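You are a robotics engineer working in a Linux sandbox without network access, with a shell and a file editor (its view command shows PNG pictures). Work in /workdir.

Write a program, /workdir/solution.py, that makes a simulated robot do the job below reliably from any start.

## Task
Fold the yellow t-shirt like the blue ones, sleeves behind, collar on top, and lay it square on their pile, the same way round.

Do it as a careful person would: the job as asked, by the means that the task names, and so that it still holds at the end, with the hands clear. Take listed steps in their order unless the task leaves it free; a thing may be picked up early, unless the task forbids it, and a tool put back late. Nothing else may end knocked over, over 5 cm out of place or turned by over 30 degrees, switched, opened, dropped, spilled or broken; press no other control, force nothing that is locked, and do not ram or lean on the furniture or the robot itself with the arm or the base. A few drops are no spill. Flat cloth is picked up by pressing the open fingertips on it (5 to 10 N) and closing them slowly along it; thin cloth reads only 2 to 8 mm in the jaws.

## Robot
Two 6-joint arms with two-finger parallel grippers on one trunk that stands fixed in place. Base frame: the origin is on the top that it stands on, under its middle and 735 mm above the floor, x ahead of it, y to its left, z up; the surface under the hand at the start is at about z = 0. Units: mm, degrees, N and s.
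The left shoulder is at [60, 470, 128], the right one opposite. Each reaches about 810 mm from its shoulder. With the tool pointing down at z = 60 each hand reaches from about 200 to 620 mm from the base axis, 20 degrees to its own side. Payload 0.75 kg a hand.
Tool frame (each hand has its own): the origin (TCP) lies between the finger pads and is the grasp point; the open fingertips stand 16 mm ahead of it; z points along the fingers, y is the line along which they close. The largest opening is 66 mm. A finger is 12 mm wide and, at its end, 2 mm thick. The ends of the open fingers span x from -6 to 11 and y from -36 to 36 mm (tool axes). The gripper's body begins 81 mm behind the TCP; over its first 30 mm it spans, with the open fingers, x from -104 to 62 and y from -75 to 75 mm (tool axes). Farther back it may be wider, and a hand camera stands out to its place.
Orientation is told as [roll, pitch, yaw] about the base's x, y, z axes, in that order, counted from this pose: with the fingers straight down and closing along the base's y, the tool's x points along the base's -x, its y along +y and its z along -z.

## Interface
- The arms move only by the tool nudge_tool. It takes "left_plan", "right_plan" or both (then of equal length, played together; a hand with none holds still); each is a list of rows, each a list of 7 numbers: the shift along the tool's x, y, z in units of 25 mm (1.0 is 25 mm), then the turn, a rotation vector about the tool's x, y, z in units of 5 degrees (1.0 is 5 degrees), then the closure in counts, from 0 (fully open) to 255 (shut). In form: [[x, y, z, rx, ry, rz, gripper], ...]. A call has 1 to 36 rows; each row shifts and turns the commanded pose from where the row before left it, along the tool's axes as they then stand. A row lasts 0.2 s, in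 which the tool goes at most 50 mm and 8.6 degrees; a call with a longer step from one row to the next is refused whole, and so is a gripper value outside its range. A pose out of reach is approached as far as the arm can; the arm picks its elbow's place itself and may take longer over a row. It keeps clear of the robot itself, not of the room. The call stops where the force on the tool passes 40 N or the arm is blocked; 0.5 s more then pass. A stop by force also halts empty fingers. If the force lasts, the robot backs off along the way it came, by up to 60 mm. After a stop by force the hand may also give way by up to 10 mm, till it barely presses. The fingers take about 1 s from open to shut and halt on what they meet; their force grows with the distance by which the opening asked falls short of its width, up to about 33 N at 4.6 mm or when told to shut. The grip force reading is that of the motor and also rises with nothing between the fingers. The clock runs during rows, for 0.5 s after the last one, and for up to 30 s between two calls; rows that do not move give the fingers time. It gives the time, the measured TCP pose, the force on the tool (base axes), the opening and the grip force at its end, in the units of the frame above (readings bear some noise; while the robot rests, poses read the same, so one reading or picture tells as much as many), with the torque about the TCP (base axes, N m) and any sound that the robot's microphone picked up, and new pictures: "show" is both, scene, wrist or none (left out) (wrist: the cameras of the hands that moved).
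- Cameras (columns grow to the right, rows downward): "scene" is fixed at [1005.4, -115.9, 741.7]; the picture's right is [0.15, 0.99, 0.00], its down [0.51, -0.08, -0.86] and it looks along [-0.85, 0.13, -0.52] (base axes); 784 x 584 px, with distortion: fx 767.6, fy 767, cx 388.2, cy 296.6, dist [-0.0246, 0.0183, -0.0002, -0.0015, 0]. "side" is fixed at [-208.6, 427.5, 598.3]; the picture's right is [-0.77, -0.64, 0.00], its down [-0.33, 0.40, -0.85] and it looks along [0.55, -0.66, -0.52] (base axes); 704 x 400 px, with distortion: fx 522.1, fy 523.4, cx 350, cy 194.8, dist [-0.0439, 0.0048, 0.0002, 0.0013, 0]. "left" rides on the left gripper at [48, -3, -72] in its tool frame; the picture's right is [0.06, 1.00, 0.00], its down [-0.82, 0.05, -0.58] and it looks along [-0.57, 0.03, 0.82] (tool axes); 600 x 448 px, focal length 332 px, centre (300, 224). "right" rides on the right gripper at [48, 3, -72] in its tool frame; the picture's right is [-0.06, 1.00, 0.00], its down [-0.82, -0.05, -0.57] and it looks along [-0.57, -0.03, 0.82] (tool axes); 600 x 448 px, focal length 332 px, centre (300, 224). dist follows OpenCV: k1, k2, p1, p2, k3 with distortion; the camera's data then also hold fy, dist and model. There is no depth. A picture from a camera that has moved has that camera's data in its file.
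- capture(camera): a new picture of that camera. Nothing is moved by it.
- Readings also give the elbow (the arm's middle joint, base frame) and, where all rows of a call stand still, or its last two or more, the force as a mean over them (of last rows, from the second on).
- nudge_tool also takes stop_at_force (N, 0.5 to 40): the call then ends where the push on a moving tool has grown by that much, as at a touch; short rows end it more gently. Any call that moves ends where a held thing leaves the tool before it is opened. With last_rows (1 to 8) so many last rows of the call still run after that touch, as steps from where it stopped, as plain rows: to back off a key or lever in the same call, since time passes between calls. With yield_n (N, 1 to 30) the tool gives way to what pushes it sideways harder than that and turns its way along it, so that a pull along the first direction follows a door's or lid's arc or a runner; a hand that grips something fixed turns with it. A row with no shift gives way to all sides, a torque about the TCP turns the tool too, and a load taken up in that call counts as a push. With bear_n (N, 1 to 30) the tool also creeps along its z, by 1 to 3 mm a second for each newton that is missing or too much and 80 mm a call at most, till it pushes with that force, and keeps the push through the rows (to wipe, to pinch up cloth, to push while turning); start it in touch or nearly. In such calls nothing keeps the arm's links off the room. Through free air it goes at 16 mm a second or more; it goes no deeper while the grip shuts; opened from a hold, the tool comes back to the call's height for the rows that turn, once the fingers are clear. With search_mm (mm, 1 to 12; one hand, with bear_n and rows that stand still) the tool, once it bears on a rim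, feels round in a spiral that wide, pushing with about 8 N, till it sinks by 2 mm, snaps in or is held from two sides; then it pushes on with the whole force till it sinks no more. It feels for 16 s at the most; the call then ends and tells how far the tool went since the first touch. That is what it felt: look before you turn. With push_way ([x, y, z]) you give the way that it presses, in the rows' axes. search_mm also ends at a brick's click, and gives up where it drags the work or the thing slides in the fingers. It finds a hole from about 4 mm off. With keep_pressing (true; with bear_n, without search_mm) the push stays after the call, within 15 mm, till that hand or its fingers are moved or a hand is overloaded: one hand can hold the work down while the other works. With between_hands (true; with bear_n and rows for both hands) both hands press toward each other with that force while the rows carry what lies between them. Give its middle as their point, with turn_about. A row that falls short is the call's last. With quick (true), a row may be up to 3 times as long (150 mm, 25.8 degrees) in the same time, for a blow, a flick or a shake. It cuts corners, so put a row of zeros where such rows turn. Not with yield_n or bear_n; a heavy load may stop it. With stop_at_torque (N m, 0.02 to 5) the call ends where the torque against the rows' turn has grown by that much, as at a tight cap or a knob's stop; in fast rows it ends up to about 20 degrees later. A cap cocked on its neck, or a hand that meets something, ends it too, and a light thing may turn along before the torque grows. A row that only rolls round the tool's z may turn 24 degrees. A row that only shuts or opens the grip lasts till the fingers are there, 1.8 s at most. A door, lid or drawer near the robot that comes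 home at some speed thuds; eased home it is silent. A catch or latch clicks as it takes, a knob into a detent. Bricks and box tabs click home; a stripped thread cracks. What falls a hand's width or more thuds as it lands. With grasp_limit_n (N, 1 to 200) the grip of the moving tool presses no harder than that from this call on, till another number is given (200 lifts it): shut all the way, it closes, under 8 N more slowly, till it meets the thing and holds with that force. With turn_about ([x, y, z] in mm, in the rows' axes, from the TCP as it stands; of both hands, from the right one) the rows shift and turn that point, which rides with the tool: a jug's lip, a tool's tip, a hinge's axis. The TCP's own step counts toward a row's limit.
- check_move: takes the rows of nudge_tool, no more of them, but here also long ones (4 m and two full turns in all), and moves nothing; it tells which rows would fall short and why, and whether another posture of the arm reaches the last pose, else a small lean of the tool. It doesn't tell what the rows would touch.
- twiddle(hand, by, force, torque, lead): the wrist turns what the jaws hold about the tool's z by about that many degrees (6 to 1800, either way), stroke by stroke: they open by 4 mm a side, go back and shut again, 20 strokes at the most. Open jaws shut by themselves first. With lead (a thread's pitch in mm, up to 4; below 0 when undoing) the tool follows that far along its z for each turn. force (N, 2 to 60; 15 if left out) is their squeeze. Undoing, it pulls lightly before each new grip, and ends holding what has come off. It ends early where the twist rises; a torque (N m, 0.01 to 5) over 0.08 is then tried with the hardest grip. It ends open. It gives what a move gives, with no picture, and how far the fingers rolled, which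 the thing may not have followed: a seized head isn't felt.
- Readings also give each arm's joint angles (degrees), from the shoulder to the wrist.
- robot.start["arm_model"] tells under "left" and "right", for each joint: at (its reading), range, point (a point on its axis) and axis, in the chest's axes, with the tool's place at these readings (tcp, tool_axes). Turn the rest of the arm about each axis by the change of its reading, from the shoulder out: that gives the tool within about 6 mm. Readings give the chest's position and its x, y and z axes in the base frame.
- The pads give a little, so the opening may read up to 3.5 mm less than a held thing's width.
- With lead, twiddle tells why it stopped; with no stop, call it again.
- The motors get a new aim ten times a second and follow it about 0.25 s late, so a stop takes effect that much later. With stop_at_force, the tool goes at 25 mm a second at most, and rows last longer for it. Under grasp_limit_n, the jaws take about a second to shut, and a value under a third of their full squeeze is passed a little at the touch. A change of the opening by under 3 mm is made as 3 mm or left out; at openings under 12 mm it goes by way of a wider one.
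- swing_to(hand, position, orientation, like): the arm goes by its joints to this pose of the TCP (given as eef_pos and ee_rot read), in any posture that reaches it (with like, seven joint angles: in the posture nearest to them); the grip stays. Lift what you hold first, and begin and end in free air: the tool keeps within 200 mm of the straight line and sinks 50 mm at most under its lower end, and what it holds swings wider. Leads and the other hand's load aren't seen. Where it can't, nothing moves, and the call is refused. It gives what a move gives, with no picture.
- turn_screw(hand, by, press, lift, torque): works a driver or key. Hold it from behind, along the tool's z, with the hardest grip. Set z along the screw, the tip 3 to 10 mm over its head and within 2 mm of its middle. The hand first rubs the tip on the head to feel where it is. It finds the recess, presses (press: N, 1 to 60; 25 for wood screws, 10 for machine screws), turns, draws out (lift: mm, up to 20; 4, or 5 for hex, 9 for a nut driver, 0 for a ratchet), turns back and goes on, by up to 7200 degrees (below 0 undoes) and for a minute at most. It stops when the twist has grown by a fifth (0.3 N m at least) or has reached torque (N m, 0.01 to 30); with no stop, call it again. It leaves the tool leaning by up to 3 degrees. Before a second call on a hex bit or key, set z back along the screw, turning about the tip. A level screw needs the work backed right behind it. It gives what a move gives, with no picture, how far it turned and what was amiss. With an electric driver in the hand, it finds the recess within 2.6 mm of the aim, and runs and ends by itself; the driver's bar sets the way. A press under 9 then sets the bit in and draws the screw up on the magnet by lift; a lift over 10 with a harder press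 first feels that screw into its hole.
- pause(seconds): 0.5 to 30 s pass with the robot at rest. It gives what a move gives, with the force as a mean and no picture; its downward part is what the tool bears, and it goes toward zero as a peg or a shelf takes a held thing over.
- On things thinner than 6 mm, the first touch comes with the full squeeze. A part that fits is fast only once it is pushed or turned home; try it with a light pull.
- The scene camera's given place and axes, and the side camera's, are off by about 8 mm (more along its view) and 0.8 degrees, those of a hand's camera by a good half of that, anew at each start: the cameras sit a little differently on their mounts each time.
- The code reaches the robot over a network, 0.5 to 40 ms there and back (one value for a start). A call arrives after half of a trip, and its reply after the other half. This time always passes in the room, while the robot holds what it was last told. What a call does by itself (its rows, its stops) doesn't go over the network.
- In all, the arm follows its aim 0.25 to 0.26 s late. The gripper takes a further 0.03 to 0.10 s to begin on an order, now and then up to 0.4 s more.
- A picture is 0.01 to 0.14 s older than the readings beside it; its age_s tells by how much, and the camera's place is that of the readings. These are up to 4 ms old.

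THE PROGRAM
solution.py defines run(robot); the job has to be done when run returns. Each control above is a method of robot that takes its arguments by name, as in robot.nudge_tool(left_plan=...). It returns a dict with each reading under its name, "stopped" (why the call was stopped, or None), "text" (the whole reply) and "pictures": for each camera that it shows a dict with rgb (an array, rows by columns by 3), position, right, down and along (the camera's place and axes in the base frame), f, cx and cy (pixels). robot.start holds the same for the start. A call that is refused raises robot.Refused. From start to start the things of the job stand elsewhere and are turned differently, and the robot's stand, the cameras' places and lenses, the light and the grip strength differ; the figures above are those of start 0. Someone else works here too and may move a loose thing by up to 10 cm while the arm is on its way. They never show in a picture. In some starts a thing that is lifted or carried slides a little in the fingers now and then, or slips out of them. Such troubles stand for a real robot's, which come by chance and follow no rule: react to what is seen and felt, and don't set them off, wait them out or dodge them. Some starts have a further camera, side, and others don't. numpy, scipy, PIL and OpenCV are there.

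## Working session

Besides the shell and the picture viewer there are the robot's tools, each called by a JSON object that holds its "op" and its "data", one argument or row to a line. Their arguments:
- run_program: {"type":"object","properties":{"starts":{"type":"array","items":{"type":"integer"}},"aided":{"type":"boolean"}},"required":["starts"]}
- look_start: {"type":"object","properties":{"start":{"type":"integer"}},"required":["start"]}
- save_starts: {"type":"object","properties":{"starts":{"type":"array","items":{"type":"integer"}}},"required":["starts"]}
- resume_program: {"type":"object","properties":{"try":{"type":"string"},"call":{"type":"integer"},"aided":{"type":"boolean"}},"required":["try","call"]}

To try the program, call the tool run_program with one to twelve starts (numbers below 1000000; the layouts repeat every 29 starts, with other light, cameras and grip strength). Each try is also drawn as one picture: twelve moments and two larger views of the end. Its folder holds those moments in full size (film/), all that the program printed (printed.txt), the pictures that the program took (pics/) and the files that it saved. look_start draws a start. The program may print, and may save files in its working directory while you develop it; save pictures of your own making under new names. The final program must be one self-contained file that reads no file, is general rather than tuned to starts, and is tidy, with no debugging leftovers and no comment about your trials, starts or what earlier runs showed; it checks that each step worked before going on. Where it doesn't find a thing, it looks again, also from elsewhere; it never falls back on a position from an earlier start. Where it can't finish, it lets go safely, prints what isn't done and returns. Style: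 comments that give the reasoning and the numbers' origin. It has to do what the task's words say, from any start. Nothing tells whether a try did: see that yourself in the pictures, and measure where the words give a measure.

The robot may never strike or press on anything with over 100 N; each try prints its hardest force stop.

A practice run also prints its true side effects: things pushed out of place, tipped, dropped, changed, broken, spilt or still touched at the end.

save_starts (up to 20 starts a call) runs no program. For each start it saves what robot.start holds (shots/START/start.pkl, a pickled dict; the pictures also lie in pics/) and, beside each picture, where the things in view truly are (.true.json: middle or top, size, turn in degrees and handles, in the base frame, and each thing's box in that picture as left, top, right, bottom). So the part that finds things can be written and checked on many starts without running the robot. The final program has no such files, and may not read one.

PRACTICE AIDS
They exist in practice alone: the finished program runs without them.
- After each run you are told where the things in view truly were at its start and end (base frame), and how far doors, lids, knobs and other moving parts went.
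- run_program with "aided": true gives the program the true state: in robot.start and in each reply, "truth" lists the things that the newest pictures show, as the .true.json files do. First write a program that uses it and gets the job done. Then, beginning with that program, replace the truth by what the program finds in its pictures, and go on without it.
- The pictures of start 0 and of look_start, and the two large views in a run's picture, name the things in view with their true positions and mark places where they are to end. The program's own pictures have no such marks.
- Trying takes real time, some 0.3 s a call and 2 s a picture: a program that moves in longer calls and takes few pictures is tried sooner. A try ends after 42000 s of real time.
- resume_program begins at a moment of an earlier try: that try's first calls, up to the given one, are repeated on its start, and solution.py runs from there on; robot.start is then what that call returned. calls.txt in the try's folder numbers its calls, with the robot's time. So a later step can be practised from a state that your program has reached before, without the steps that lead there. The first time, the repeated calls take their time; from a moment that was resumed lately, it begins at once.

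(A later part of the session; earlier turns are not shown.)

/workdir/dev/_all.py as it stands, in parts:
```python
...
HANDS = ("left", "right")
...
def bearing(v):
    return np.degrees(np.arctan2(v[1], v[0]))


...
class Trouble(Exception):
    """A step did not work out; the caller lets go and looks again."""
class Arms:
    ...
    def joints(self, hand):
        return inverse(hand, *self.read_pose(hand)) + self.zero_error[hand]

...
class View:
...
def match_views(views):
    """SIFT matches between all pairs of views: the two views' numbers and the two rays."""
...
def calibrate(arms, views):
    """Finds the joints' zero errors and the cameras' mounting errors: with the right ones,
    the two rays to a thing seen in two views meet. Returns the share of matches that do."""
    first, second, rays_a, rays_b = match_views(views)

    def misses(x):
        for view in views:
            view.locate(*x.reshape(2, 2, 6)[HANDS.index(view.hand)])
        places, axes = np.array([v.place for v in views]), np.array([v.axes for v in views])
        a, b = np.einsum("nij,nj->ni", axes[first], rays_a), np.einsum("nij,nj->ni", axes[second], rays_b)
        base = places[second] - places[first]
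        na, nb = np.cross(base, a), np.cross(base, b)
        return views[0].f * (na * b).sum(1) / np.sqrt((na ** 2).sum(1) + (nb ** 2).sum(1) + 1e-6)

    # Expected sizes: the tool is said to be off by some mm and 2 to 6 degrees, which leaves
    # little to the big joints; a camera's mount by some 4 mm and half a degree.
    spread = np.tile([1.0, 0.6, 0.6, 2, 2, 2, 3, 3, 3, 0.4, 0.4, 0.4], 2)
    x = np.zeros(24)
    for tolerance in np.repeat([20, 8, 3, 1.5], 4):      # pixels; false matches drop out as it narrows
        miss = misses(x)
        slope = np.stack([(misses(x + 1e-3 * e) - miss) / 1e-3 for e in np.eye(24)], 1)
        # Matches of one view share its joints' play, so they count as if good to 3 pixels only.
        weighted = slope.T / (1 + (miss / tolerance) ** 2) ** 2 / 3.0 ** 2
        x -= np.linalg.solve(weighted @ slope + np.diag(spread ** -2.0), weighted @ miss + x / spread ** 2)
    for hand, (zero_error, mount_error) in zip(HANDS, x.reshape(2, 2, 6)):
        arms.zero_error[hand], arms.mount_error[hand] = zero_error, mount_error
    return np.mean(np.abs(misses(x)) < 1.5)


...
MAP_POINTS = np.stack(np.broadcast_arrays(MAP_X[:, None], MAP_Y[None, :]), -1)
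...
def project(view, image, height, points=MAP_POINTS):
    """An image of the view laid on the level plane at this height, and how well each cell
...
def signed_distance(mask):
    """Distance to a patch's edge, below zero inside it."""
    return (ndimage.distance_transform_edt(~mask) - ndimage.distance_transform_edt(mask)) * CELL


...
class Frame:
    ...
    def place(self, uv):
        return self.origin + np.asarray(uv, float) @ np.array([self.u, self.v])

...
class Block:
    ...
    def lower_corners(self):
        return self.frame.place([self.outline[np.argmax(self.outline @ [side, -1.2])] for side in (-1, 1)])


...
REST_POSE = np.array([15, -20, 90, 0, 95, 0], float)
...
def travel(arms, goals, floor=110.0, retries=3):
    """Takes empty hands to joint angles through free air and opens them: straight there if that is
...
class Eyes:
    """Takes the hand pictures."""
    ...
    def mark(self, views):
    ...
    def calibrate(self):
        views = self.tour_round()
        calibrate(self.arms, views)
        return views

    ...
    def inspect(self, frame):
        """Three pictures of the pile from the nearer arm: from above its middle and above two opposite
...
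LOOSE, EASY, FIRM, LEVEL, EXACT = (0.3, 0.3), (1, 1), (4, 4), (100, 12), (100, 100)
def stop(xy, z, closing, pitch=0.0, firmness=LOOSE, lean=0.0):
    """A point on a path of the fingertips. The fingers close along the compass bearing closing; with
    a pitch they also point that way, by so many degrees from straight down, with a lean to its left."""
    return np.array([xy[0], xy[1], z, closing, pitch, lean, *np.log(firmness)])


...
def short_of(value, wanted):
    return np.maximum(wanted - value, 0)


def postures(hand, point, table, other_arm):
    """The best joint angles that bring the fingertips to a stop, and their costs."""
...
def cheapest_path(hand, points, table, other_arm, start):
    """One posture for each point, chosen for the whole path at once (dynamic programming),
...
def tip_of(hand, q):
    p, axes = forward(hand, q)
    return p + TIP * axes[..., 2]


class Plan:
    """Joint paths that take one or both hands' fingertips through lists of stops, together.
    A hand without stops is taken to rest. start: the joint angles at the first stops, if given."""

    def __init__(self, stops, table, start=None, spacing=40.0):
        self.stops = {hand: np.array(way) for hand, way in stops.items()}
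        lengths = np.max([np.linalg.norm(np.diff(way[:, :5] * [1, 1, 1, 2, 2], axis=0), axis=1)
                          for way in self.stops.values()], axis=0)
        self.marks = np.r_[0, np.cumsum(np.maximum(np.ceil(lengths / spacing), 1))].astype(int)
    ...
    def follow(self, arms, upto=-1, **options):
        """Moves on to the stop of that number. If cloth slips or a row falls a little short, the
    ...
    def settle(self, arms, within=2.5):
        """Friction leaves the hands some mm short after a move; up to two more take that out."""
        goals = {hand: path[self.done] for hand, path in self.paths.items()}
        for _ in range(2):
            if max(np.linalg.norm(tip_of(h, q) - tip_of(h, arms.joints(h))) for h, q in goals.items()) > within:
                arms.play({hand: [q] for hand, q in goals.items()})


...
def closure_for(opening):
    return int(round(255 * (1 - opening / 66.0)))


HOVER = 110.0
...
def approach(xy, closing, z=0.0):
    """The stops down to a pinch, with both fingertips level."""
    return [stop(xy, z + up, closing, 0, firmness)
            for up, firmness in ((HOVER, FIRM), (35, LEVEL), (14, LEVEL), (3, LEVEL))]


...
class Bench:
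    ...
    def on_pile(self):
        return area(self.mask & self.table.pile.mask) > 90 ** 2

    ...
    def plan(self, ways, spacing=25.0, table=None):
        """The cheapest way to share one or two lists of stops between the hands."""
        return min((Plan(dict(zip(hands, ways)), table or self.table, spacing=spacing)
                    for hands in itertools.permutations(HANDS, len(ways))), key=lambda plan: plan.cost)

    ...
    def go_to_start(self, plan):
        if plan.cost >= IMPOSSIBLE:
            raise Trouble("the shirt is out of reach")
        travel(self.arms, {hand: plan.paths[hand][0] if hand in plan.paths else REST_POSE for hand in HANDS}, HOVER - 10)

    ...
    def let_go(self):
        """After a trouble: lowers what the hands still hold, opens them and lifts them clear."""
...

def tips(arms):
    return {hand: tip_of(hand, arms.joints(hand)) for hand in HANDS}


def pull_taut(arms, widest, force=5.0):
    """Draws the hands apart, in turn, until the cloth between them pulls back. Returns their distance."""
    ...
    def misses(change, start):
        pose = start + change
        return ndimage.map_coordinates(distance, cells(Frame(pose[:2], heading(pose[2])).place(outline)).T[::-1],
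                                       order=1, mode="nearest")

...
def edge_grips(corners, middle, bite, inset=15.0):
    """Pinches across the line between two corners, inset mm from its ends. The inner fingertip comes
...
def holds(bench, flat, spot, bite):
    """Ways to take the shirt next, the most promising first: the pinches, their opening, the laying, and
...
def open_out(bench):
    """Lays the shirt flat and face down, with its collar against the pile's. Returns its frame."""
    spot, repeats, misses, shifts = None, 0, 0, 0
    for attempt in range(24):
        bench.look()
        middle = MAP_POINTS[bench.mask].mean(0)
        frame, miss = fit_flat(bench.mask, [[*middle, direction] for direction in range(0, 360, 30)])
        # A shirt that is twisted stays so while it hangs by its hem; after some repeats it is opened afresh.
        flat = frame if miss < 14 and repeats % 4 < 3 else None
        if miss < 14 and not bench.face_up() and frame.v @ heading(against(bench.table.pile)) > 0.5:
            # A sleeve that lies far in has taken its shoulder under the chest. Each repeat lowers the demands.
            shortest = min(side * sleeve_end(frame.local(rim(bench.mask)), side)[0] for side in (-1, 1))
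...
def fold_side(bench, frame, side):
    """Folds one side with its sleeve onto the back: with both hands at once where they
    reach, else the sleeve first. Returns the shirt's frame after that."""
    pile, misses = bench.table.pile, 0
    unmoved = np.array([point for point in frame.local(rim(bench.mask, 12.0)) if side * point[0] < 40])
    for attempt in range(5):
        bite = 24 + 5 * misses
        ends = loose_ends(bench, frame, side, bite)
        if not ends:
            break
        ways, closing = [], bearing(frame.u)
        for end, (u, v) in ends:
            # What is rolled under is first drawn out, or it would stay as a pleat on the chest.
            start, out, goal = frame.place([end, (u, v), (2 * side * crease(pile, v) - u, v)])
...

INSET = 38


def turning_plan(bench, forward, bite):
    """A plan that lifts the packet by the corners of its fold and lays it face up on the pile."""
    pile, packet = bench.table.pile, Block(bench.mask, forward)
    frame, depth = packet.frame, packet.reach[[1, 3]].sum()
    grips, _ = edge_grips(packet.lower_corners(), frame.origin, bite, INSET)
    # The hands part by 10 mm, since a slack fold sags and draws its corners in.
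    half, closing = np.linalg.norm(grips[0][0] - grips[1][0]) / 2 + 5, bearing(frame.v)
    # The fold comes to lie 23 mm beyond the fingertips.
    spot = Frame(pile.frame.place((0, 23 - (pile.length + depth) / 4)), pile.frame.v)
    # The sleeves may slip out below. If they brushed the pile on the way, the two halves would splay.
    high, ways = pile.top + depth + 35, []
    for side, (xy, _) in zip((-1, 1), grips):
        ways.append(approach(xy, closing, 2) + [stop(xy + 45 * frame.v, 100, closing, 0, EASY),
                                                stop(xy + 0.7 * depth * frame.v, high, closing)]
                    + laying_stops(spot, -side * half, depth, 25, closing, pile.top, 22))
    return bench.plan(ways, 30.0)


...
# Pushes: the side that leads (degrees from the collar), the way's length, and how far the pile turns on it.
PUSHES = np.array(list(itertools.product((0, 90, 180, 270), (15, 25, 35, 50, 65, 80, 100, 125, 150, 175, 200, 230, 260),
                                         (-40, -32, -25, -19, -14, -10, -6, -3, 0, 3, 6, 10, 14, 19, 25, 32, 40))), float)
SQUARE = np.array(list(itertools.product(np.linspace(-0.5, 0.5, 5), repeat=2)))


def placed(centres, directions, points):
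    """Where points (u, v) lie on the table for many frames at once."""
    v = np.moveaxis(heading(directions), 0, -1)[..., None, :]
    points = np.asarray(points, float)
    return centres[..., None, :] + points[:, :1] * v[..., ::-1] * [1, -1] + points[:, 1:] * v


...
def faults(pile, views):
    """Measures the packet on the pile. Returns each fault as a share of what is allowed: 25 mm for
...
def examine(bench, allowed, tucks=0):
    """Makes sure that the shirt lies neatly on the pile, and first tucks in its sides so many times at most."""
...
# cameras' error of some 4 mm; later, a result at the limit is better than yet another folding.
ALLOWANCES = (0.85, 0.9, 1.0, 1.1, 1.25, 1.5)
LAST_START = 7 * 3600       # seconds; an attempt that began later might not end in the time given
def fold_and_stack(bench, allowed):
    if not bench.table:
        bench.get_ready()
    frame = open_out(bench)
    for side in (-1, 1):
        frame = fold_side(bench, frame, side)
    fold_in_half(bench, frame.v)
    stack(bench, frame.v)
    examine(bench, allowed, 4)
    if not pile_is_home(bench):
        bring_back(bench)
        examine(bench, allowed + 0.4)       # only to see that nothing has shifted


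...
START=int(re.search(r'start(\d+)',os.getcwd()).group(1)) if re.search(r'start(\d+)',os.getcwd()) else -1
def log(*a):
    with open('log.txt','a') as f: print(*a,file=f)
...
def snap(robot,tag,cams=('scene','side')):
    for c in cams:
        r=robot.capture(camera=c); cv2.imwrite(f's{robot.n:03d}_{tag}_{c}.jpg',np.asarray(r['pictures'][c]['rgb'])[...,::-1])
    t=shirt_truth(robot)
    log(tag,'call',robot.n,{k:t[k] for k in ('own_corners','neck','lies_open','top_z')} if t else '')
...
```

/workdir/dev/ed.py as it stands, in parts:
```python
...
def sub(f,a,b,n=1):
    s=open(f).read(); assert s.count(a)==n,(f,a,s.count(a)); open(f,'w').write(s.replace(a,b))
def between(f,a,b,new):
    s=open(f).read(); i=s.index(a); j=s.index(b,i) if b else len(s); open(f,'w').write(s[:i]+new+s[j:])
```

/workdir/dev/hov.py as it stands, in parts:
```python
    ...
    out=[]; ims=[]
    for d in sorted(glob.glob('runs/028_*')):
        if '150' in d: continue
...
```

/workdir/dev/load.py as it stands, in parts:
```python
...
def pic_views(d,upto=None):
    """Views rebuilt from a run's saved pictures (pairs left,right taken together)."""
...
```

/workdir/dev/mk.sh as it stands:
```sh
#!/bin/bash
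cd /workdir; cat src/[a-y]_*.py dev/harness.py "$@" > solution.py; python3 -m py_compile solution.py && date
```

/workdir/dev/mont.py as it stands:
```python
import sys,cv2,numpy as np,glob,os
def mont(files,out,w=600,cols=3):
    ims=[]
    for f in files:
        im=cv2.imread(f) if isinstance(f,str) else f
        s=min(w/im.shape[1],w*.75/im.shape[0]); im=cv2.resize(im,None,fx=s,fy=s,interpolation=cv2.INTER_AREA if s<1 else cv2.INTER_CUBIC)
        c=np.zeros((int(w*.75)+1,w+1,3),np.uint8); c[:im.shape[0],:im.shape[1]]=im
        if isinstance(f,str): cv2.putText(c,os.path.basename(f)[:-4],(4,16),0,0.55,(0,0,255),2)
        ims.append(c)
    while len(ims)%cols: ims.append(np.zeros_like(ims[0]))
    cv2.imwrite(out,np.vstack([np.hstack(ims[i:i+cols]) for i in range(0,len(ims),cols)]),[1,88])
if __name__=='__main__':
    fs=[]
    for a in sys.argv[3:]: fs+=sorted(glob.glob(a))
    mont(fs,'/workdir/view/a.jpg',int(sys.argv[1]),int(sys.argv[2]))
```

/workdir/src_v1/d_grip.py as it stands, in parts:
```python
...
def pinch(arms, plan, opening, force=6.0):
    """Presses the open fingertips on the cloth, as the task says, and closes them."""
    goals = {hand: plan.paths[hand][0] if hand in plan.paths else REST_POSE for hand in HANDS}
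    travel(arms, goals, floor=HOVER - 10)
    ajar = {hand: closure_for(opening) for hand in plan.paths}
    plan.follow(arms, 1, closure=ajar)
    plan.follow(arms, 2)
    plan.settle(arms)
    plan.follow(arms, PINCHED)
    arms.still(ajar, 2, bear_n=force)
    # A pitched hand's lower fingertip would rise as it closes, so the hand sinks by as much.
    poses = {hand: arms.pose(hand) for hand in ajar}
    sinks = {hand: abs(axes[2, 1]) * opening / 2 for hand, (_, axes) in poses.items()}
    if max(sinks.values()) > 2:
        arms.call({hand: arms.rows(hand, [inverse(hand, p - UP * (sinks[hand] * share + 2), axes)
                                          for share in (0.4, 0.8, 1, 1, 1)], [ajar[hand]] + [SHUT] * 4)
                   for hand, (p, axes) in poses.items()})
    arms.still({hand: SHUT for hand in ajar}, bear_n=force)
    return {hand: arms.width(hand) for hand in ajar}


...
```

```bash
cd /workdir && cp -r src src_v8 && cat dev/ed.py && cat dev/load.py | head -60 && awk 'length>120 {print FILENAME": "FNR": "length}' src/*.py | wc -l && awk 'length>120 {print FILENAME": "FNR": "$0}' src/*.py
```

```text
A,B,C,D,E,F,G,H=('/workdir/src/'+n+'.py' for n in('a_arm','b_see','c_move','d_grip','e_spread','f_fold','g_pile','h_run'))
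def sub(f,a,b,n=1):
    s=open(f).read(); assert s.count(a)==n,(f,a,s.count(a)); open(f,'w').write(s.replace(a,b))
def between(f,a,b,new):
    s=open(f).read(); i=s.index(a); j=s.index(b,i) if b else len(s); open(f,'w').write(s[:i]+new+s[j:])
import glob,os,sys
_src=''.join(open(f).read() for f in sorted(glob.glob('/workdir/src/[a-y]_*.py')))+open('/workdir/dev/harness.py').read()
open('/workdir/dev/_all.py','w').write(_src)
sys.path.insert(0,'/workdir/dev')
from _all import *
from mont import mont
def log(*a): print(*a)
import _all; _all.log=log

import json
def start_truth(s):
    out={}
    for f in sorted(glob.glob(f'/workdir/shots/{s%29}/pics/*.true.json')):
        for t in json.load(open(f))['things']:
            if 'yellow' in t['name']: out['shirt']=t
            elif 'blue' in t['name'] and t['centre'][2]>25: out['pile']=t
    return out

def pic_views(d,upto=None):
    """Views rebuilt from a run's saved pictures (pairs left,right taken together)."""
    import types
    J=lambda f:json.load(open(f[:-4]+'.json'))
    s=int(d.split('start')[1]); st=pickle.load(open(f'/workdir/shots/{s%29}/start.pkl','rb'))
    arms=Arms(types.SimpleNamespace(start=st)); mounts={h:View(arms,h,st['pictures'][h]).mount for h in HANDS}
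    fs=[f for f in sorted(glob.glob(d+'/pics/*.png'),key=lambda f:int(os.path.basename(f).split('_')[0])) if '/000_' not in f][:upto]; out=[]
    for pair in zip(fs[::2],fs[1::2]):
        state={}; pics={}
        for f in pair:
            h=f.split('_')[-1][:-4]; j=J(f); A=Rotation.from_matrix(np.transpose([j[k] for k in('right','down','along')])).as_matrix()@mounts[h][1].T
            state[h+'_eef_pos']=np.array(j['position'])-A@mounts[h][0]; state[h+'_ee_rot']=Rotation.from_matrix(A@FINGERS_DOWN).as_euler('xyz',degrees=True)
            pics[h]={**j,'position':np.array(j['position']),'rgb':cv2.imread(f)[...,::-1].copy()}
        arms.state=state; out+=[View(arms,h,pics[h]) for h in HANDS]
    return arms,out
13
src/d_grip.py: 103:                         paths[hand], costs[hand] = cheapest_path(hand, points[hand], table, others, start and start[hand])
src/d_grip.py: 120:             misses = np.max([np.linalg.norm(tip_of(hand, path[self.done:end + 1]) - tip_of(hand, arms.joints(hand)), axis=1)
src/d_grip.py: 222:         judged = (quality > 0) & (np.linalg.norm(MAP_POINTS - xy, axis=2) < 70) & (np.abs(signed_distance(self.mask)) > 12)
src/d_grip.py: 228:         travel(self.arms, {hand: plan.paths[hand][0] if hand in plan.paths else REST_POSE for hand in HANDS}, HOVER - 10)
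src/e_spread.py: 52:     return (short_of(distance, 260) / 25) ** 2 + (short_of(560, distance) / 45) ** 2 + (short_of(680, distance) / 5) ** 2 \
src/e_spread.py: 149:                 if all(postures(hand, way[0], self.table, np.zeros((0, 4)))[1].min() < 20 for hand, way in ways.items()):
src/e_spread.py: 205:         xy = min(covered, key=lambda xy: np.linalg.norm(xy - pile.frame.place((0, pile.length / 2 - 70))), default=centre)
src/e_spread.py: 214:     plans = [bench.plan([approach(xy, closing, z) + [stop(xy, z + 130, closing), stop((xy + 2 * start) / 3, high, closing),
src/e_spread.py: 310:             for grips, opening, laying, ordered in () if bench.on_pile() or misses > 3 else holds(bench, flat, spot, bite):
src/g_pile.py: 9:                                          (-40, -32, -25, -19, -14, -10, -6, -3, 0, 3, 6, 10, 14, 19, 25, 32, 40))), float)
src/g_pile.py: 29:     depth, breadth = np.where(side % 180, pile.width, pile.length) / 2, np.where(side % 180, pile.length, pile.width) / 2
src/g_pile.py: 152:         return short_of(np.abs(placed(centres, directions, SQUARE * [pile.width, pile.length])[..., 1]).min(-1), 190) / 6
src/h_run.py: 12:     laid, quality = zip(*(project(view, np.dstack([view.colour[..., :2], view.shirt]), height, points) for view in views))
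```

```bash
cd /workdir && cat > /tmp/cs.py <<'EOF'
import sys; sys.path.insert(0,'/workdir/dev')
from load import *
for d in sorted(glob.glob('runs/031_*')+glob.glob('runs/028_*')):
    try:
        arms,views=pic_views(d,20); Eyes(arms).mark(views); print(d,round(calibrate(arms,views),2),len(match_views(views)[0]),flush=True)
    except Exception as e: print(d,repr(e))
EOF
timeout 550 python3 /tmp/cs.py
```

```text
runs/028_start145 0.65 3991
runs/028_start146 0.73 3739
runs/028_start147 0.74 4193
runs/028_start148 0.59 3074
runs/028_start150 0.6 4397
runs/028_start151 0.76 4709
runs/028_start152 0.72 3476
runs/028_start153 0.77 3827
runs/028_start155 0.67 3864
runs/028_start157 0.64 4479
runs/028_start158 0.67 2414
runs/028_start163 0.71 4023
runs/031_start1026 0.79 4923
runs/031_start150 0.62 4398
runs/031_start164 0.76 4228
runs/031_start165 0.79 5288
runs/031_start166 0.72 4648
runs/031_start167 0.78 4859
runs/031_start169 0.57 3199
runs/031_start171 0.62 3798
runs/031_start173 0.66 3176
runs/031_start177 0.56 3145
runs/031_start186 0.72 4518
runs/031_start192 0.6 3917
```

```bash
cd /workdir && cat > /tmp/e.py <<'EOF'
import sys; sys.path.insert(0,'/workdir/dev')
from ed import *
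s=open(A).read()
open(A,'w').write('''"""Folds the yellow t-shirt like the blue ones and lays it on their pile.

The shirt is hung up and laid down until it lies flat and face down. Its sides are folded onto its back,
the hem is carried up to the collar, and the packet is turned over onto the pile. There it is measured
against the task's limits: bulges are tucked in, and a packet that is still not neat is folded afresh.
A pile that only one hand reaches is slid within reach of both, and back to its place afterwards.

All is seen through the two hand cameras, which are first calibrated together with the arms' joints.
Units are mm, degrees, N and s, in the base frame.
"""
'''+s)
sub(A,'''    the two rays to a thing seen in two views meet. Returns the share of matches that do."""''','''    the two rays to a thing seen in two views meet."""''')
sub(A,'''    for hand, (zero_error, mount_error) in zip(HANDS, x.reshape(2, 2, 6)):
        arms.zero_error[hand], arms.mount_error[hand] = zero_error, mount_error
    return np.mean(np.abs(misses(x)) < 1.5)
''','''    if np.mean(np.abs(misses(x)) < 1.5) < 0.25:       # over half of the matches are true ones
        raise Trouble("the hand cameras could not be calibrated")
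    for hand, (zero_error, mount_error) in zip(HANDS, x.reshape(2, 2, 6)):
        arms.zero_error[hand], arms.mount_error[hand] = zero_error, mount_error
''')
sub(F,'''INSET = 38


''','')
sub(F,'''    """A plan that lifts the packet by the corners of its fold and lays it face up on the pile."""''','''    """A plan that lifts the packet by its fold and lays it face up on the pile."""''')
sub(F,'''    grips, _ = edge_grips(packet.lower_corners(), frame.origin, bite, INSET)
''','''    # Each side flap is some 70 mm wide. Held near its middle, it stays shut while the packet hangs.
    grips, _ = edge_grips(packet.lower_corners(), frame.origin, bite, 32.0)
''')
sub(D,'''                        paths[hand], costs[hand] = cheapest_path(hand, points[hand], table, others, start and start[hand])
''','''                        first = start and start[hand]
                        paths[hand], costs[hand] = cheapest_path(hand, points[hand], table, others, first)
''')
sub(D,'''            misses = np.max([np.linalg.norm(tip_of(hand, path[self.done:end + 1]) - tip_of(hand, arms.joints(hand)), axis=1)
''','''            misses = np.max([np.linalg.norm(tip_of(hand, path[self.done:end + 1]) - tips(arms)[hand], axis=1)
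''')
sub(D,'''def tips(arms):
    return {hand: tip_of(hand, arms.joints(hand)) for hand in HANDS}


''','')
sub(D,'''class Plan:''','''def tips(arms):
    return {hand: tip_of(hand, arms.joints(hand)) for hand in HANDS}


class Plan:''')
sub(D,'''max(np.linalg.norm(tip_of(h, q) - tip_of(h, arms.joints(h))) for h, q in goals.items())''','''max(np.linalg.norm(tip_of(hand, q) - tips(arms)[hand]) for hand, q in goals.items())''')
sub(D,'''        judged = (quality > 0) & (np.linalg.norm(MAP_POINTS - xy, axis=2) < 70) & (np.abs(signed_distance(self.mask)) > 12)
''','''        near = np.linalg.norm(MAP_POINTS - xy, axis=2) < 70
        judged = (quality > 0) & near & (np.abs(signed_distance(self.mask)) > 12)
''')
sub(D,'''        travel(self.arms, {hand: plan.paths[hand][0] if hand in plan.paths else REST_POSE for hand in HANDS}, HOVER - 10)
''','''        goals = {hand: plan.paths[hand][0] if hand in plan.paths else REST_POSE for hand in HANDS}
        travel(self.arms, goals, HOVER - 10)
''')
sub(E,'''    return (short_of(distance, 260) / 25) ** 2 + (short_of(560, distance) / 45) ** 2 + (short_of(680, distance) / 5) ** 2 \\
        + (short_of(np.linalg.norm(nearest, axis=-1), 90) / 8) ** 2
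''','''    return ((short_of(distance, 260) / 25) ** 2 + (short_of(560, distance) / 45) ** 2
            + (short_of(680, distance) / 5) ** 2 + (short_of(np.linalg.norm(nearest, axis=-1), 90) / 8) ** 2)
''')
sub(E,'''                if all(postures(hand, way[0], self.table, np.zeros((0, 4)))[1].min() < 20 for hand, way in ways.items()):''','''                if all(postures(hand, ways[hand][0], self.table, np.zeros((0, 4)))[1].min() < 20 for hand in HANDS):''')
sub(E,'''        xy = min(covered, key=lambda xy: np.linalg.norm(xy - pile.frame.place((0, pile.length / 2 - 70))), default=centre)
''','''        chest = pile.frame.place((0, pile.length / 2 - 70))
        xy = min(covered, key=lambda xy: np.linalg.norm(xy - chest), default=centre)
''')
sub(E,'''    plans = [bench.plan([approach(xy, closing, z) + [stop(xy, z + 130, closing), stop((xy + 2 * start) / 3, high, closing),
                                                     stop(start, high, closing), stop(start, 300, closing)]
''','''    plans = [bench.plan([approach(xy, closing, z)
                         + [stop(xy, z + 130, closing), stop((xy + 2 * start) / 3, high, closing),
                            stop(start, high, closing), stop(start, 300, closing)]
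''')
sub(E,'''            for grips, opening, laying, ordered in () if bench.on_pile() or misses > 3 else holds(bench, flat, spot, bite):
''','''            choices = () if bench.on_pile() or misses > 3 else holds(bench, flat, spot, bite)
            for grips, opening, laying, ordered in choices:
''')
between(G,'PUSHES = ','SQUARE = ','''PUSHES = np.array(list(itertools.product(
    (0, 90, 180, 270), (15, 25, 35, 50, 65, 80, 100, 125, 150, 175, 200, 230, 260),
    (-40, -32, -25, -19, -14, -10, -6, -3, 0, 3, 6, 10, 14, 19, 25, 32, 40))), float)
''')
sub(G,'''    depth, breadth = np.where(side % 180, pile.width, pile.length) / 2, np.where(side % 180, pile.length, pile.width) / 2
''','''    depth = np.where(side % 180, pile.width, pile.length) / 2
    breadth = (pile.width + pile.length) / 2 - depth
''')
sub(G,'''        return short_of(np.abs(placed(centres, directions, SQUARE * [pile.width, pile.length])[..., 1]).min(-1), 190) / 6
''','''        covered = placed(centres, directions, SQUARE * [pile.width, pile.length])
        return short_of(np.abs(covered[..., 1]).min(-1), 190) / 6
''')
sub(H,'''    laid, quality = zip(*(project(view, np.dstack([view.colour[..., :2], view.shirt]), height, points) for view in views))
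''','''    laid, quality = zip(*(project(v, np.dstack([v.colour[..., :2], v.shirt]), height, points) for v in views))
''')
sub(H,'ALLOWANCES = (0.85, 0.9, 1.0, 1.1, 1.25, 1.5)','ALLOWANCES = (0.85, 0.85, 0.9, 0.95, 1.0, 1.0)')
sub(H,'''        examine(bench, allowed + 0.4)       # only to see that nothing has shifted''','''        examine(bench, allowed + 0.2, 2)       # a tuck may have come out; two measurings differ by up to 0.2''')
EOF
python3 /tmp/e.py && cat src/[a-y]_*.py > /tmp/final.py && awk 'length>120' /tmp/final.py; python3 - <<'EOF'
import ast,re,collections
s=open('/tmp/final.py').read(); t=ast.parse(s)
names=[n.name for n in ast.walk(t) if isinstance(n,(ast.FunctionDef,ast.ClassDef))]
for n in t.body:
    if isinstance(n,ast.Assign):
        names+=[x.id for tg in n.targets for x in ast.walk(tg) if isinstance(x,ast.Name)]
used=collections.Counter([n.id for n in ast.walk(t) if isinstance(n,ast.Name) and isinstance(n.ctx,ast.Load)]+[n.attr for n in ast.walk(t) if isinstance(n,ast.Attribute) and isinstance(n.ctx,ast.Load)])
print('unused',[n for n in names if not used[n]])
print('dups',[n for n,c in collections.Counter([x.name for x in t.body if isinstance(x,(ast.FunctionDef,ast.ClassDef))]).items() if c>1])
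for f in ast.walk(t):
    if isinstance(f,ast.FunctionDef):
        st={n.id for n in ast.walk(f) if isinstance(n,ast.Name) and isinstance(n.ctx,ast.Store)}|{a.arg for a in f.args.args}
        ld={n.id for n in ast.walk(f) if isinstance(n,ast.Name) and isinstance(n.ctx,ast.Load)}
        u=st-ld-{'_','self'}
        if u: print(f.name,u)
print('attrs',{n.attr for n in ast.walk(t) if isinstance(n,ast.Attribute) and isinstance(n.ctx,ast.Store) and not used[n.attr]})
EOF
```

```text
unused ['run']
dups []
open_out {'attempt'}
fold_side {'attempt'}
spots {'width'}
attrs set()
```

```bash
cd /workdir && ls dev; grep -il "pat\b\|press\|smooth" dev/*.py; for r in 028 031; do for d in runs/${r}_*; do echo -n "${d#*start}: "; grep -E "^LOOK [0-9]+ (fold_in_half|stack|bring_back)" $d/log.txt | awk '{printf "%s=%s ", substr($3,1,1), $NF}'; echo; done; done; ls runs/031_start164/film
```

```text
_all.py
asym.pkl
asym.py
b.py
ba0.py
ba1.py
ba2.py
brief.sh
chain.py
crop.py
design.py
design2.py
ds.pkl
ds.py
e1.py
e10.py
e11.py
e12.py
e13.py
e14.py
e15.py
e2.py
e3.py
e4.py
e5.py
e6.py
e7.py
e8.py
e9.py
ed.py
fake.py
flipv.py
h.py
harness.py
hem.pkl
hemds.py
hemr.py
hemt.py
hov.py
l2.py
laid.py
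laid2.py
lay.py
lib0.py
load.py
mk.sh
mont.py
nom2.py
nomall.sh
nominal.py
pushfit.py
reg.py
reg2.py
reg3.py
reg4.py
sheet0.py
show.py
sil.py
strips.py
t.py
t1.py
t2.py
tab.py
tri.py
tri2.py
two.py
x.py
zoom.py
dev/_all.py
dev/ba1.py
dev/ba2.py
dev/e15.py
dev/harness.py
145: f=49.0] s=80.0] b=80.0] 
146: f=39.0] s=88.0] b=87.0] 
147: f=45.0] s=84.0] b=84.0] 
148: f=38.0] s=75.0] f=59.0] s=76.0] f=54.0] s=83.0] 
150: 
151: f=45.0] s=85.0] f=59.0] s=78.0] f=67.0] s=82.0] b=82.0] 
152: f=41.0] s=85.0] 
153: f=44.0] s=86.0] b=86.0] 
155: f=46.0] s=80.0] f=43.0] s=80.0] f=43.0] s=79.0] b=80.0] 
157: f=51.0] s=77.0] f=50.0] s=85.0] f=40.0] f=40.0] f=59.0] s=86.0] 
158: f=51.0] s=85.0] b=85.0] 
163: f=39.0] s=80.0] f=57.0] s=77.0] f=47.0] s=78.0] 
1026: f=51.0] s=82.0] 
150: f=57.0] s=82.0] 
164: f=50.0] s=85.0] 
165: f=49.0] s=83.0] 
166: f=41.0] s=85.0] 
167: f=42.0] s=78.0] 
169: f=40.0] s=82.0] 
171: f=46.0] s=81.0] 
173: f=45.0] s=84.0] 
177: f=42.0] s=82.0] 
186: f=44.0] s=94.0] 
192: f=50.0] s=88.0] 
00_0s.png
01_29s.png
02_62s.png
03_93s.png
04_111s.png
05_145s.png
06_172s.png
07_217s.png
08_257s.png
09_325s.png
10_386s.png
11_470s.png
```

View /workdir/runs/031_start167/film.png

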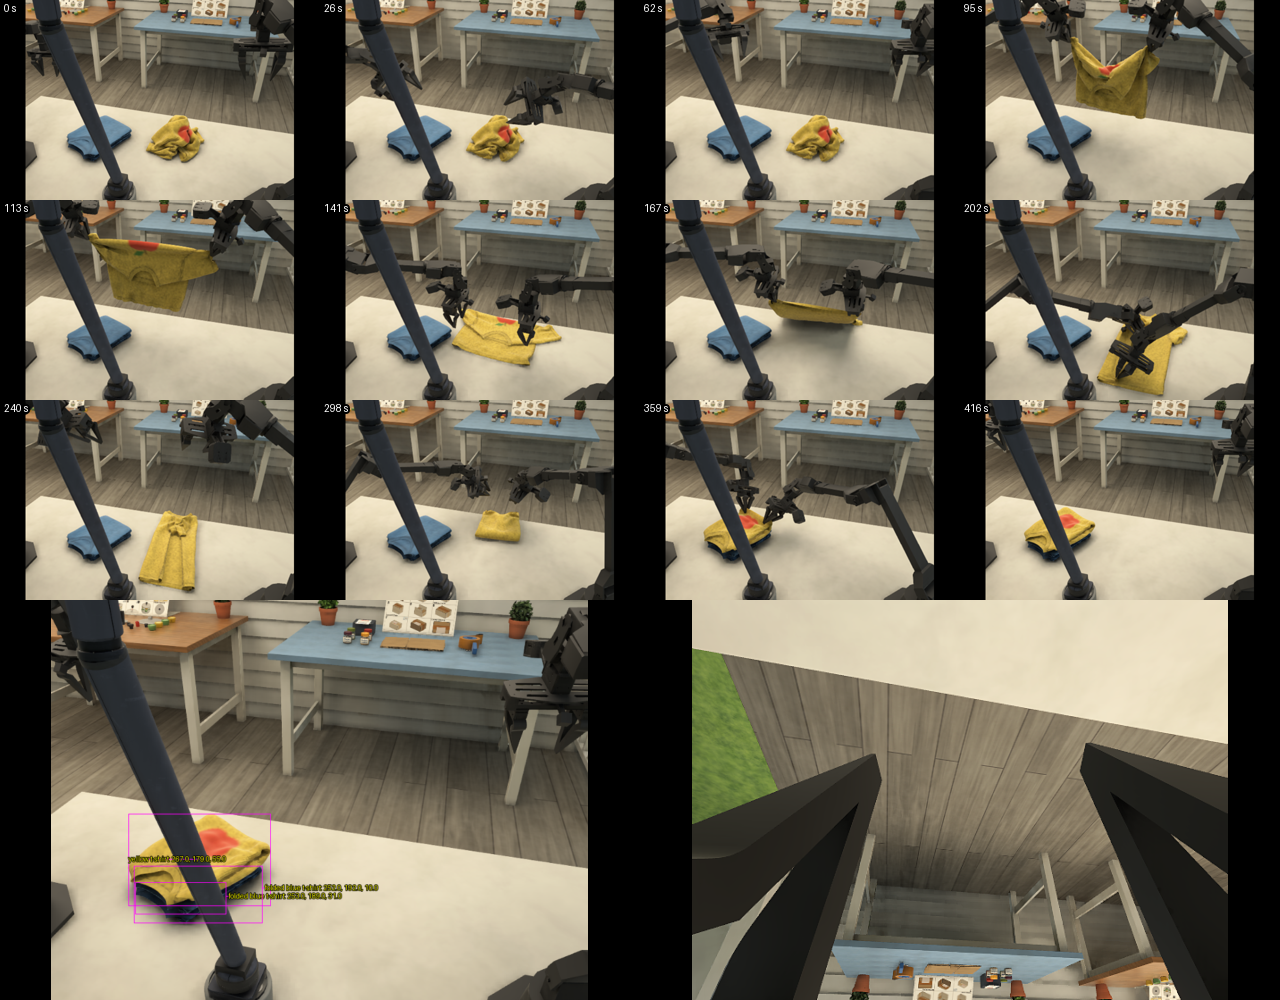

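```bash
cd /workdir && python3 - <<'EOF'
import sys; sys.path.insert(0,'/workdir/dev')
from ed import *
sub(E,'for attempt in range(24):','for _ in range(24):')
sub(F,'for attempt in range(5):','for _ in range(5):')
EOF
cp dev/x.py dev/x031.py; cat > dev/x.py <<'EOF'
CAP=95
_ft,_wb,_fh,_st=feel_top,worst_bulge,find_hem,stack
def feel_top(b):
    _ft(b); log('FELT',b.table.pile.top,2)
def worst_bulge(*a): r=_wb(*a); log('BULGE',np.round(r)); return r
def find_hem(*a): r=_fh(*a); log('HEM',round(min(r[1],999),1)); return r
ALLOWANCES=(.85,)
def bring_back(b): b.home=None
def pat(bench,u0,u1,z):
    pile,arms=bench.table.pile,bench.arms; closing=bearing(pile.frame.v); v=44-pile.length/2
    ways=[]
    for side in (-1,1):
        a,b=pile.frame.place([(side*u0,v),(side*u1,v)])
        ways.append([stop(a,pile.top+HOVER,closing,0,FIRM),stop(a,pile.top+50,closing,0,LEVEL),stop(a,pile.top+z,closing,0,LEVEL),stop(b,pile.top+z,closing,0,LEVEL),stop(b,pile.top+55,closing,0,LEVEL),stop(b,pile.top+HOVER,closing,0,FIRM)])
    plan=bench.plan(ways); log('PAT',u0,u1,z,round(plan.cost))
    bench.go_to_start(plan)
    plan.follow(arms,1,closure={h:closure_for(44) for h in plan.paths})
    plan.follow(arms,2,step=12.); plan.settle(arms); log('TIPS',{h:t.round() for h,t in tips(arms).items()})
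    plan.follow(arms,3,step=6.); plan.follow(arms)
def stack(bench,forward):
    _st(bench,forward); pile=bench.table.pile; robot=bench.arms.robot
    try: faults(pile,bench.eyes.inspect(pile.frame))
    except Trouble: return
    snap(robot,'before',('scene',))
    try:
        if START%3==0: pat(bench,45,45,12); pat(bench,65,65,12)
        elif START%3==1: pat(bench,45,70,15)
        else: pat(bench,45,90,22)
    except Trouble: bench.let_go()
    travel(bench.arms,{h:REST_POSE for h in HANDS}); snap(robot,'after',('scene',))
EOF
bash dev/mk.sh dev/e15.py dev/x.py && cat dev/t.py | head -40 && timeout 500 python3 dev/t.py 022/26 2>&1 | tail -12
```

```text
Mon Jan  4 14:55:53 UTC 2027
import sys; sys.path.insert(0,'/workdir/dev')
from fake import *
import types,glob
for a in sys.argv[1:]:
    R,S=a.split('/'); S=int(S)
    d=f'/tmp/000_start{S}'; os.makedirs(d,exist_ok=True); os.chdir(d); open('log.txt','w')
    M=types.ModuleType('M'); exec(open('/workdir/solution.py').read().replace("/workdir/cal","/tmp/cal"),M.__dict__)
    r=f'/workdir/runs/{R}_start{S}/'
    seq=sorted(glob.glob(r+'v_[0-9]*.pkl')); laid=glob.glob(r+'v_laid*.pkl')[0]
    it=iter(seq[:1]+seq+[laid]*99); state=[r+'v_pile.pkl']
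    def survey(s):
        f=next(it); state[0]=laid if f==laid else state[0]; return M.vload(f)
    M.Eyes.survey=survey; M.Eyes.calibrate=lambda s:[]; M.Eyes.inspect=lambda s,xy:M.vload(state[0]); M.vdump=lambda *a:0; M.Bench.unlike=lambda *a:0; M.ALLOWANCES=(.85,)
    M.run(Fake(S)); os.system('grep -v "^  c" log.txt | cut -c1-120 | tail -62')
PAT 45 90 22 95
TIPS {'left': array([108., -72.,  76.]), 'right': array([ 112., -162.,   76.])}
after call 97 
MEASURE laid2 call 97 min 1
FAULTS 189 219 col0.41 pile0.00 size0.57 edge1.30 out1.97 sq0.48 smooth0.30
BULGE [12. -1. 34. 94.]
MEASURE laid3 call 102 min 1
FAULTS 189 219 col0.41 pile0.00 size0.57 edge1.30 out1.97 sq0.48 smooth0.30
BULGE [ 4. -1. 15. 94.]
TROUBLE Trouble('something sticks out') ['succeeds', 'fold_and_stack', 'examine']
END call 103 min 1 []
Not done: something sticks out
```

{"op": "run_program", "data": {
  "starts": [194,195,196,197,198,199,200,201,202,203,204,208],
  "aided": true
}}

```text
start 194: the program ran to its end; ended at 543 s after 299 calls; force stops 0; side effects: tee pile was pushed out of place; picture: runs/032_start194/film.png
truly, at the start (base frame, mm): yellow t-shirt middle [257.0, -32.0, 31.0], its own corners (two of the hem, then the upper outer ends) [[291.0, -33.0, 8.0], [269.0, -17.0, 1.0], [231.0, 69.0, 1.0], [248.0, -136.0, 2.0]], the middle of its top edge [210.0, -33.0, 2.0], 22% lying open; folded blue t-shirt middle [303.0, 320.0, 31.0], turned 112.0 degrees; folded blue t-shirt middle [300.0, 321.0, 10.0], turned 110.0 degrees
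truly, at the end (base frame, mm): yellow t-shirt middle [367.0, 189.0, 54.0], its own corners (two of the hem, then the upper outer ends) [[296.0, 85.0, 46.0], [288.0, 207.0, 54.0], [373.0, 161.0, 55.0], [324.0, 234.0, 59.0]], the middle of its top edge [237.0, 218.0, 43.0], 28% lying open; folded blue t-shirt middle [336.0, 196.0, 31.0], turned 98.0 degrees; folded blue t-shirt middle [335.0, 196.0, 10.0], turned 98.0 degrees
Not done: something sticks out

start 195: the program ran to its end; ended at 533 s after 305 calls; force stops 0; side effects: tee pile was pushed out of place; picture: runs/032_start195/film.png
truly, at the start (base frame, mm): yellow t-shirt middle [146.0, 36.0, 31.0], its own corners (two of the hem, then the upper outer ends) [[115.0, 21.0, 8.0], [142.0, 17.0, 1.0], [213.0, -44.0, 1.0], [109.0, 132.0, 2.0]], the middle of its top edge [188.0, 57.0, 2.0], 21% lying open; folded blue t-shirt middle [271.0, -274.0, 31.0], turned -79.0 degrees; folded blue t-shirt middle [274.0, -276.0, 10.0], turned -80.0 degrees
truly, at the end (base frame, mm): yellow t-shirt middle [237.0, -156.0, 54.0], its own corners (two of the hem, then the upper outer ends) [[289.0, -37.0, 16.0], [292.0, -213.0, 61.0], [305.0, -131.0, 50.0], [303.0, -169.0, 43.0]], the middle of its top edge [361.0, -147.0, 43.0], 30% lying open; folded blue t-shirt middle [256.0, -164.0, 31.0], turned -81.0 degrees; folded blue t-shirt middle [258.0, -162.0, 10.0], turned -81.0 degrees
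Not done: something sticks out

start 196: the program ran to its end; ended at 481 s after 263 calls; force stops 0; side effects: none; picture: runs/032_start196/film.png
truly, at the start (base frame, mm): yellow t-shirt middle [314.0, -114.0, 31.0], its own corners (two of the hem, then the upper outer ends) [[346.0, -102.0, 8.0], [320.0, -95.0, 1.0], [255.0, -28.0, 1.0], [343.0, -213.0, 2.0]], the middle of its top edge [271.0, -131.0, 2.0], 21% lying open; folded blue t-shirt middle [254.0, 188.0, 31.0], turned 64.0 degrees; folded blue t-shirt middle [252.0, 191.0, 10.0], turned 63.0 degrees
truly, at the end (base frame, mm): yellow t-shirt middle [265.0, 167.0, 55.0], its own corners (two of the hem, then the upper outer ends) [[134.0, 133.0, 46.0], [232.0, 261.0, 55.0], [204.0, 151.0, 62.0], [262.0, 165.0, 51.0]], the middle of its top edge [165.0, 216.0, 43.0], 28% lying open; folded blue t-shirt middle [253.0, 189.0, 31.0], turned 64.0 degrees; folded blue t-shirt middle [252.0, 192.0, 10.0], turned 63.0 degrees
The shirt is folded and lies on the pile.

start 197: the program ran to its end; ended at 530 s after 286 calls; force stops 0; side effects: tee pile was pushed out of place; picture: runs/032_start197/film.png
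truly, at the start (base frame, mm): yellow t-shirt middle [327.0, 76.0, 31.0], its own corners (two of the hem, then the upper outer ends) [[357.0, 92.0, 8.0], [331.0, 95.0, 1.0], [258.0, 154.0, 1.0], [367.0, -19.0, 2.0]], the middle of its top edge [286.0, 53.0, 2.0], 22% lying open; folded blue t-shirt middle [321.0, 367.0, 31.0], turned 122.0 degrees; folded blue t-shirt middle [318.0, 367.0, 10.0], turned 121.0 degrees
truly, at the end (base frame, mm): yellow t-shirt middle [221.0, 183.0, 55.0], its own corners (two of the hem, then the upper outer ends) [[162.0, 118.0, 48.0], [147.0, 239.0, 48.0], [173.0, 145.0, 53.0], [160.0, 187.0, 57.0]], the middle of its top edge [108.0, 139.0, 43.0], 29% lying open; folded blue t-shirt middle [202.0, 187.0, 31.0], turned 102.0 degrees; folded blue t-shirt middle [201.0, 188.0, 10.0], turned 101.0 degrees
The shirt is folded and lies on the pile.

start 198: the program ran to its end; ended at 513 s after 290 calls; force stops 0; side effects: tee pile was pushed out of place; picture: runs/032_start198/film.png
truly, at the start (base frame, mm): yellow t-shirt middle [168.0, 161.0, 31.0], its own corners (two of the hem, then the upper outer ends) [[139.0, 143.0, 8.0], [166.0, 142.0, 1.0], [243.0, 88.0, 1.0], [121.0, 253.0, 2.0]], the middle of its top edge [208.0, 186.0, 2.0], 21% lying open; folded blue t-shirt middle [140.0, -228.0, 31.0], turned -94.0 degrees; folded blue t-shirt middle [142.0, -231.0, 10.0], turned -95.0 degrees
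truly, at the end (base frame, mm): yellow t-shirt middle [236.0, -234.0, 55.0], its own corners (two of the hem, then the upper outer ends) [[331.0, -166.0, 52.0], [299.0, -294.0, 50.0], [263.0, -226.0, 61.0], [280.0, -259.0, 52.0]], the middle of its top edge [357.0, -241.0, 43.0], 28% lying open; folded blue t-shirt middle [257.0, -231.0, 31.0], turned -91.0 degrees; folded blue t-shirt middle [258.0, -234.0, 10.0], turned -93.0 degrees
The shirt is folded and lies on the pile.

start 199: the program ran to its end; ended at 504 s after 269 calls; force stops 0; side effects: tee pile was pushed out of place; picture: runs/032_start199/film.png
truly, at the start (base frame, mm): yellow t-shirt middle [296.0, -115.0, 31.0], its own corners (two of the hem, then the upper outer ends) [[330.0, -110.0, 8.0], [306.0, -99.0, 1.0], [254.0, -20.0, 1.0], [306.0, -218.0, 2.0]], the middle of its top edge [250.0, -125.0, 2.0], 22% lying open; folded blue t-shirt middle [278.0, 303.0, 31.0], turned 86.0 degrees; folded blue t-shirt middle [276.0, 305.0, 10.0], turned 85.0 degrees
truly, at the end (base frame, mm): yellow t-shirt middle [239.0, 141.0, 56.0], its own corners (two of the hem, then the upper outer ends) [[136.0, 59.0, 2.0], [197.0, 200.0, 60.0], [172.0, 135.0, 56.0], [230.0, 222.0, 59.0]], the middle of its top edge [125.0, 178.0, 43.0], 27% lying open; folded blue t-shirt middle [221.0, 147.0, 31.0], turned 73.0 degrees; folded blue t-shirt middle [218.0, 146.0, 10.0], turned 73.0 degrees
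Not done: something sticks out

start 200: the program ran to its end; ended at 570 s after 306 calls; force stops 0; side effects: none; picture: runs/032_start200/film.png
truly, at the start (base frame, mm): yellow t-shirt middle [127.0, 161.0, 31.0], its own corners (two of the hem, then the upper outer ends) [[94.0, 150.0, 8.0], [120.0, 143.0, 1.0], [181.0, 72.0, 1.0], [104.0, 261.0, 2.0]], the middle of its top edge [171.0, 176.0, 2.0], 21% lying open; folded blue t-shirt middle [179.0, -118.0, 31.0], turned -89.0 degrees
truly, at the end (base frame, mm): yellow t-shirt middle [194.0, -118.0, 54.0], its own corners (two of the hem, then the upper outer ends) [[259.0, -28.0, 54.0], [288.0, -174.0, 46.0], [258.0, -102.0, 54.0], [217.0, -109.0, 46.0]], the middle of its top edge [310.0, -120.0, 43.0], 30% lying open; folded blue t-shirt middle [207.0, -117.0, 31.0], turned -87.0 degrees; folded blue t-shirt middle [208.0, -118.0, 10.0], turned -89.0 degrees
Not done: the shirt is not of the pile's size

start 201: the program ran to its end; ended at 441 s after 245 calls; force stops 0; side effects: tee pile was pushed out of place; picture: runs/032_start201/film.png
truly, at the start (base frame, mm): yellow t-shirt middle [311.0, -144.0, 31.0], its own corners (two of the hem, then the upper outer ends) [[345.0, -139.0, 8.0], [321.0, -127.0, 1.0], [273.0, -47.0, 1.0], [317.0, -247.0, 2.0]], the middle of its top edge [265.0, -151.0, 2.0], 21% lying open; folded blue t-shirt middle [291.0, 242.0, 31.0], turned 54.0 degrees; folded blue t-shirt middle [291.0, 245.0, 10.0], turned 53.0 degrees
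truly, at the end (base frame, mm): yellow t-shirt middle [254.0, 119.0, 56.0], its own corners (two of the hem, then the upper outer ends) [[178.0, 100.0, 53.0], [209.0, 173.0, 43.0], [200.0, 104.0, 70.0], [212.0, 184.0, 55.0]], the middle of its top edge [136.0, 165.0, 43.0], 28% lying open; folded blue t-shirt middle [235.0, 136.0, 31.0], turned 71.0 degrees; folded blue t-shirt middle [233.0, 137.0, 10.0], turned 70.0 degrees
The shirt is folded and lies on the pile.

start 202: the program ran to its end; ended at 484 s after 269 calls; force stops 0; side effects: tee pile was pushed out of place; picture: runs/032_start202/film.png
truly, at the start (base frame, mm): yellow t-shirt middle [176.0, 138.0, 31.0], its own corners (two of the hem, then the upper outer ends) [[142.0, 139.0, 8.0], [164.0, 124.0, 1.0], [198.0, 37.0, 1.0], [188.0, 241.0, 2.0]], the middle of its top edge [223.0, 138.0, 2.0], 22% lying open; folded blue t-shirt middle [85.0, -229.0, 31.0], turned -73.0 degrees; folded blue t-shirt middle [88.0, -230.0, 10.0], turned -74.0 degrees
truly, at the end (base frame, mm): yellow t-shirt middle [204.0, -184.0, 55.0], its own corners (two of the hem, then the upper outer ends) [[237.0, -77.0, 58.0], [271.0, -209.0, 56.0], [271.0, -136.0, 68.0], [270.0, -207.0, 58.0]], the middle of its top edge [327.0, -158.0, 43.0], 28% lying open; folded blue t-shirt middle [225.0, -187.0, 31.0], turned -77.0 degrees; folded blue t-shirt middle [227.0, -191.0, 10.0], turned -78.0 degrees
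The shirt is folded and lies on the pile.

start 203: the program ran to its end; ended at 473 s after 253 calls; force stops 0; side effects: tee pile was pushed out of place; picture: runs/032_start203/film.png
truly, at the start (base frame, mm): yellow t-shirt middle [210.0, -41.0, 31.0], its own corners (two of the hem, then the upper outer ends) [[180.0, -57.0, 8.0], [206.0, -60.0, 1.0], [280.0, -119.0, 1.0], [169.0, 54.0, 2.0]], the middle of its top edge [251.0, -18.0, 2.0], 21% lying open; folded blue t-shirt middle [271.0, -322.0, 31.0], turned -55.0 degrees; folded blue t-shirt middle [274.0, -322.0, 10.0], turned -56.0 degrees
truly, at the end (base frame, mm): yellow t-shirt middle [197.0, -144.0, 51.0], its own corners (two of the hem, then the upper outer ends) [[238.0, -30.0, 12.0], [252.0, -180.0, 47.0], [258.0, -115.0, 61.0], [255.0, -151.0, 46.0]], the middle of its top edge [324.0, -129.0, 43.0], 29% lying open; folded blue t-shirt middle [248.0, -155.0, 31.0], turned -82.0 degrees; folded blue t-shirt middle [253.0, -154.0, 10.0], turned -83.0 degrees
Not done: something sticks out

start 204: the program ran to its end; ended at 520 s after 286 calls; force stops 0; side effects: tee pile was pushed out of place; picture: runs/032_start204/film.png
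truly, at the start (base frame, mm): yellow t-shirt middle [304.0, 53.0, 31.0], its own corners (two of the hem, then the upper outer ends) [[338.0, 52.0, 8.0], [316.0, 68.0, 1.0], [278.0, 153.0, 1.0], [295.0, -51.0, 2.0]], the middle of its top edge [257.0, 51.0, 2.0], 21% lying open; folded blue t-shirt middle [315.0, 444.0, 31.0], turned 82.0 degrees; folded blue t-shirt middle [313.0, 446.0, 10.0], turned 81.0 degrees
truly, at the end (base frame, mm): yellow t-shirt middle [228.0, 170.0, 55.0], its own corners (two of the hem, then the upper outer ends) [[199.0, 96.0, 43.0], [146.0, 181.0, 44.0], [191.0, 117.0, 56.0], [180.0, 207.0, 59.0]], the middle of its top edge [107.0, 123.0, 43.0], 28% lying open; folded blue t-shirt middle [202.0, 170.0, 31.0], turned 107.0 degrees; folded blue t-shirt middle [199.0, 171.0, 10.0], turned 106.0 degrees
The shirt is folded and lies on the pile.

start 208: the program ran to its end; ended at 537 s after 282 calls; force stops 0; side effects: tee pile was pushed out of place; picture: runs/032_start208/film.png
truly, at the start (base frame, mm): yellow t-shirt middle [314.0, 115.0, 31.0], its own corners (two of the hem, then the upper outer ends) [[347.0, 124.0, 8.0], [322.0, 133.0, 1.0], [265.0, 207.0, 1.0], [332.0, 13.0, 2.0]], the middle of its top edge [269.0, 103.0, 2.0], 21% lying open; folded blue t-shirt middle [310.0, 334.0, 31.0], turned 58.0 degrees; folded blue t-shirt middle [310.0, 337.0, 10.0], turned 57.0 degrees
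truly, at the end (base frame, mm): yellow t-shirt middle [244.0, 166.0, 54.0], its own corners (two of the hem, then the upper outer ends) [[145.0, 99.0, 29.0], [188.0, 222.0, 48.0], [170.0, 155.0, 53.0], [235.0, 231.0, 65.0]], the middle of its top edge [127.0, 210.0, 43.0], 30% lying open; folded blue t-shirt middle [230.0, 176.0, 31.0], turned 71.0 degrees; folded blue t-shirt middle [228.0, 177.0, 10.0], turned 70.0 degrees
Not done: something sticks out
```

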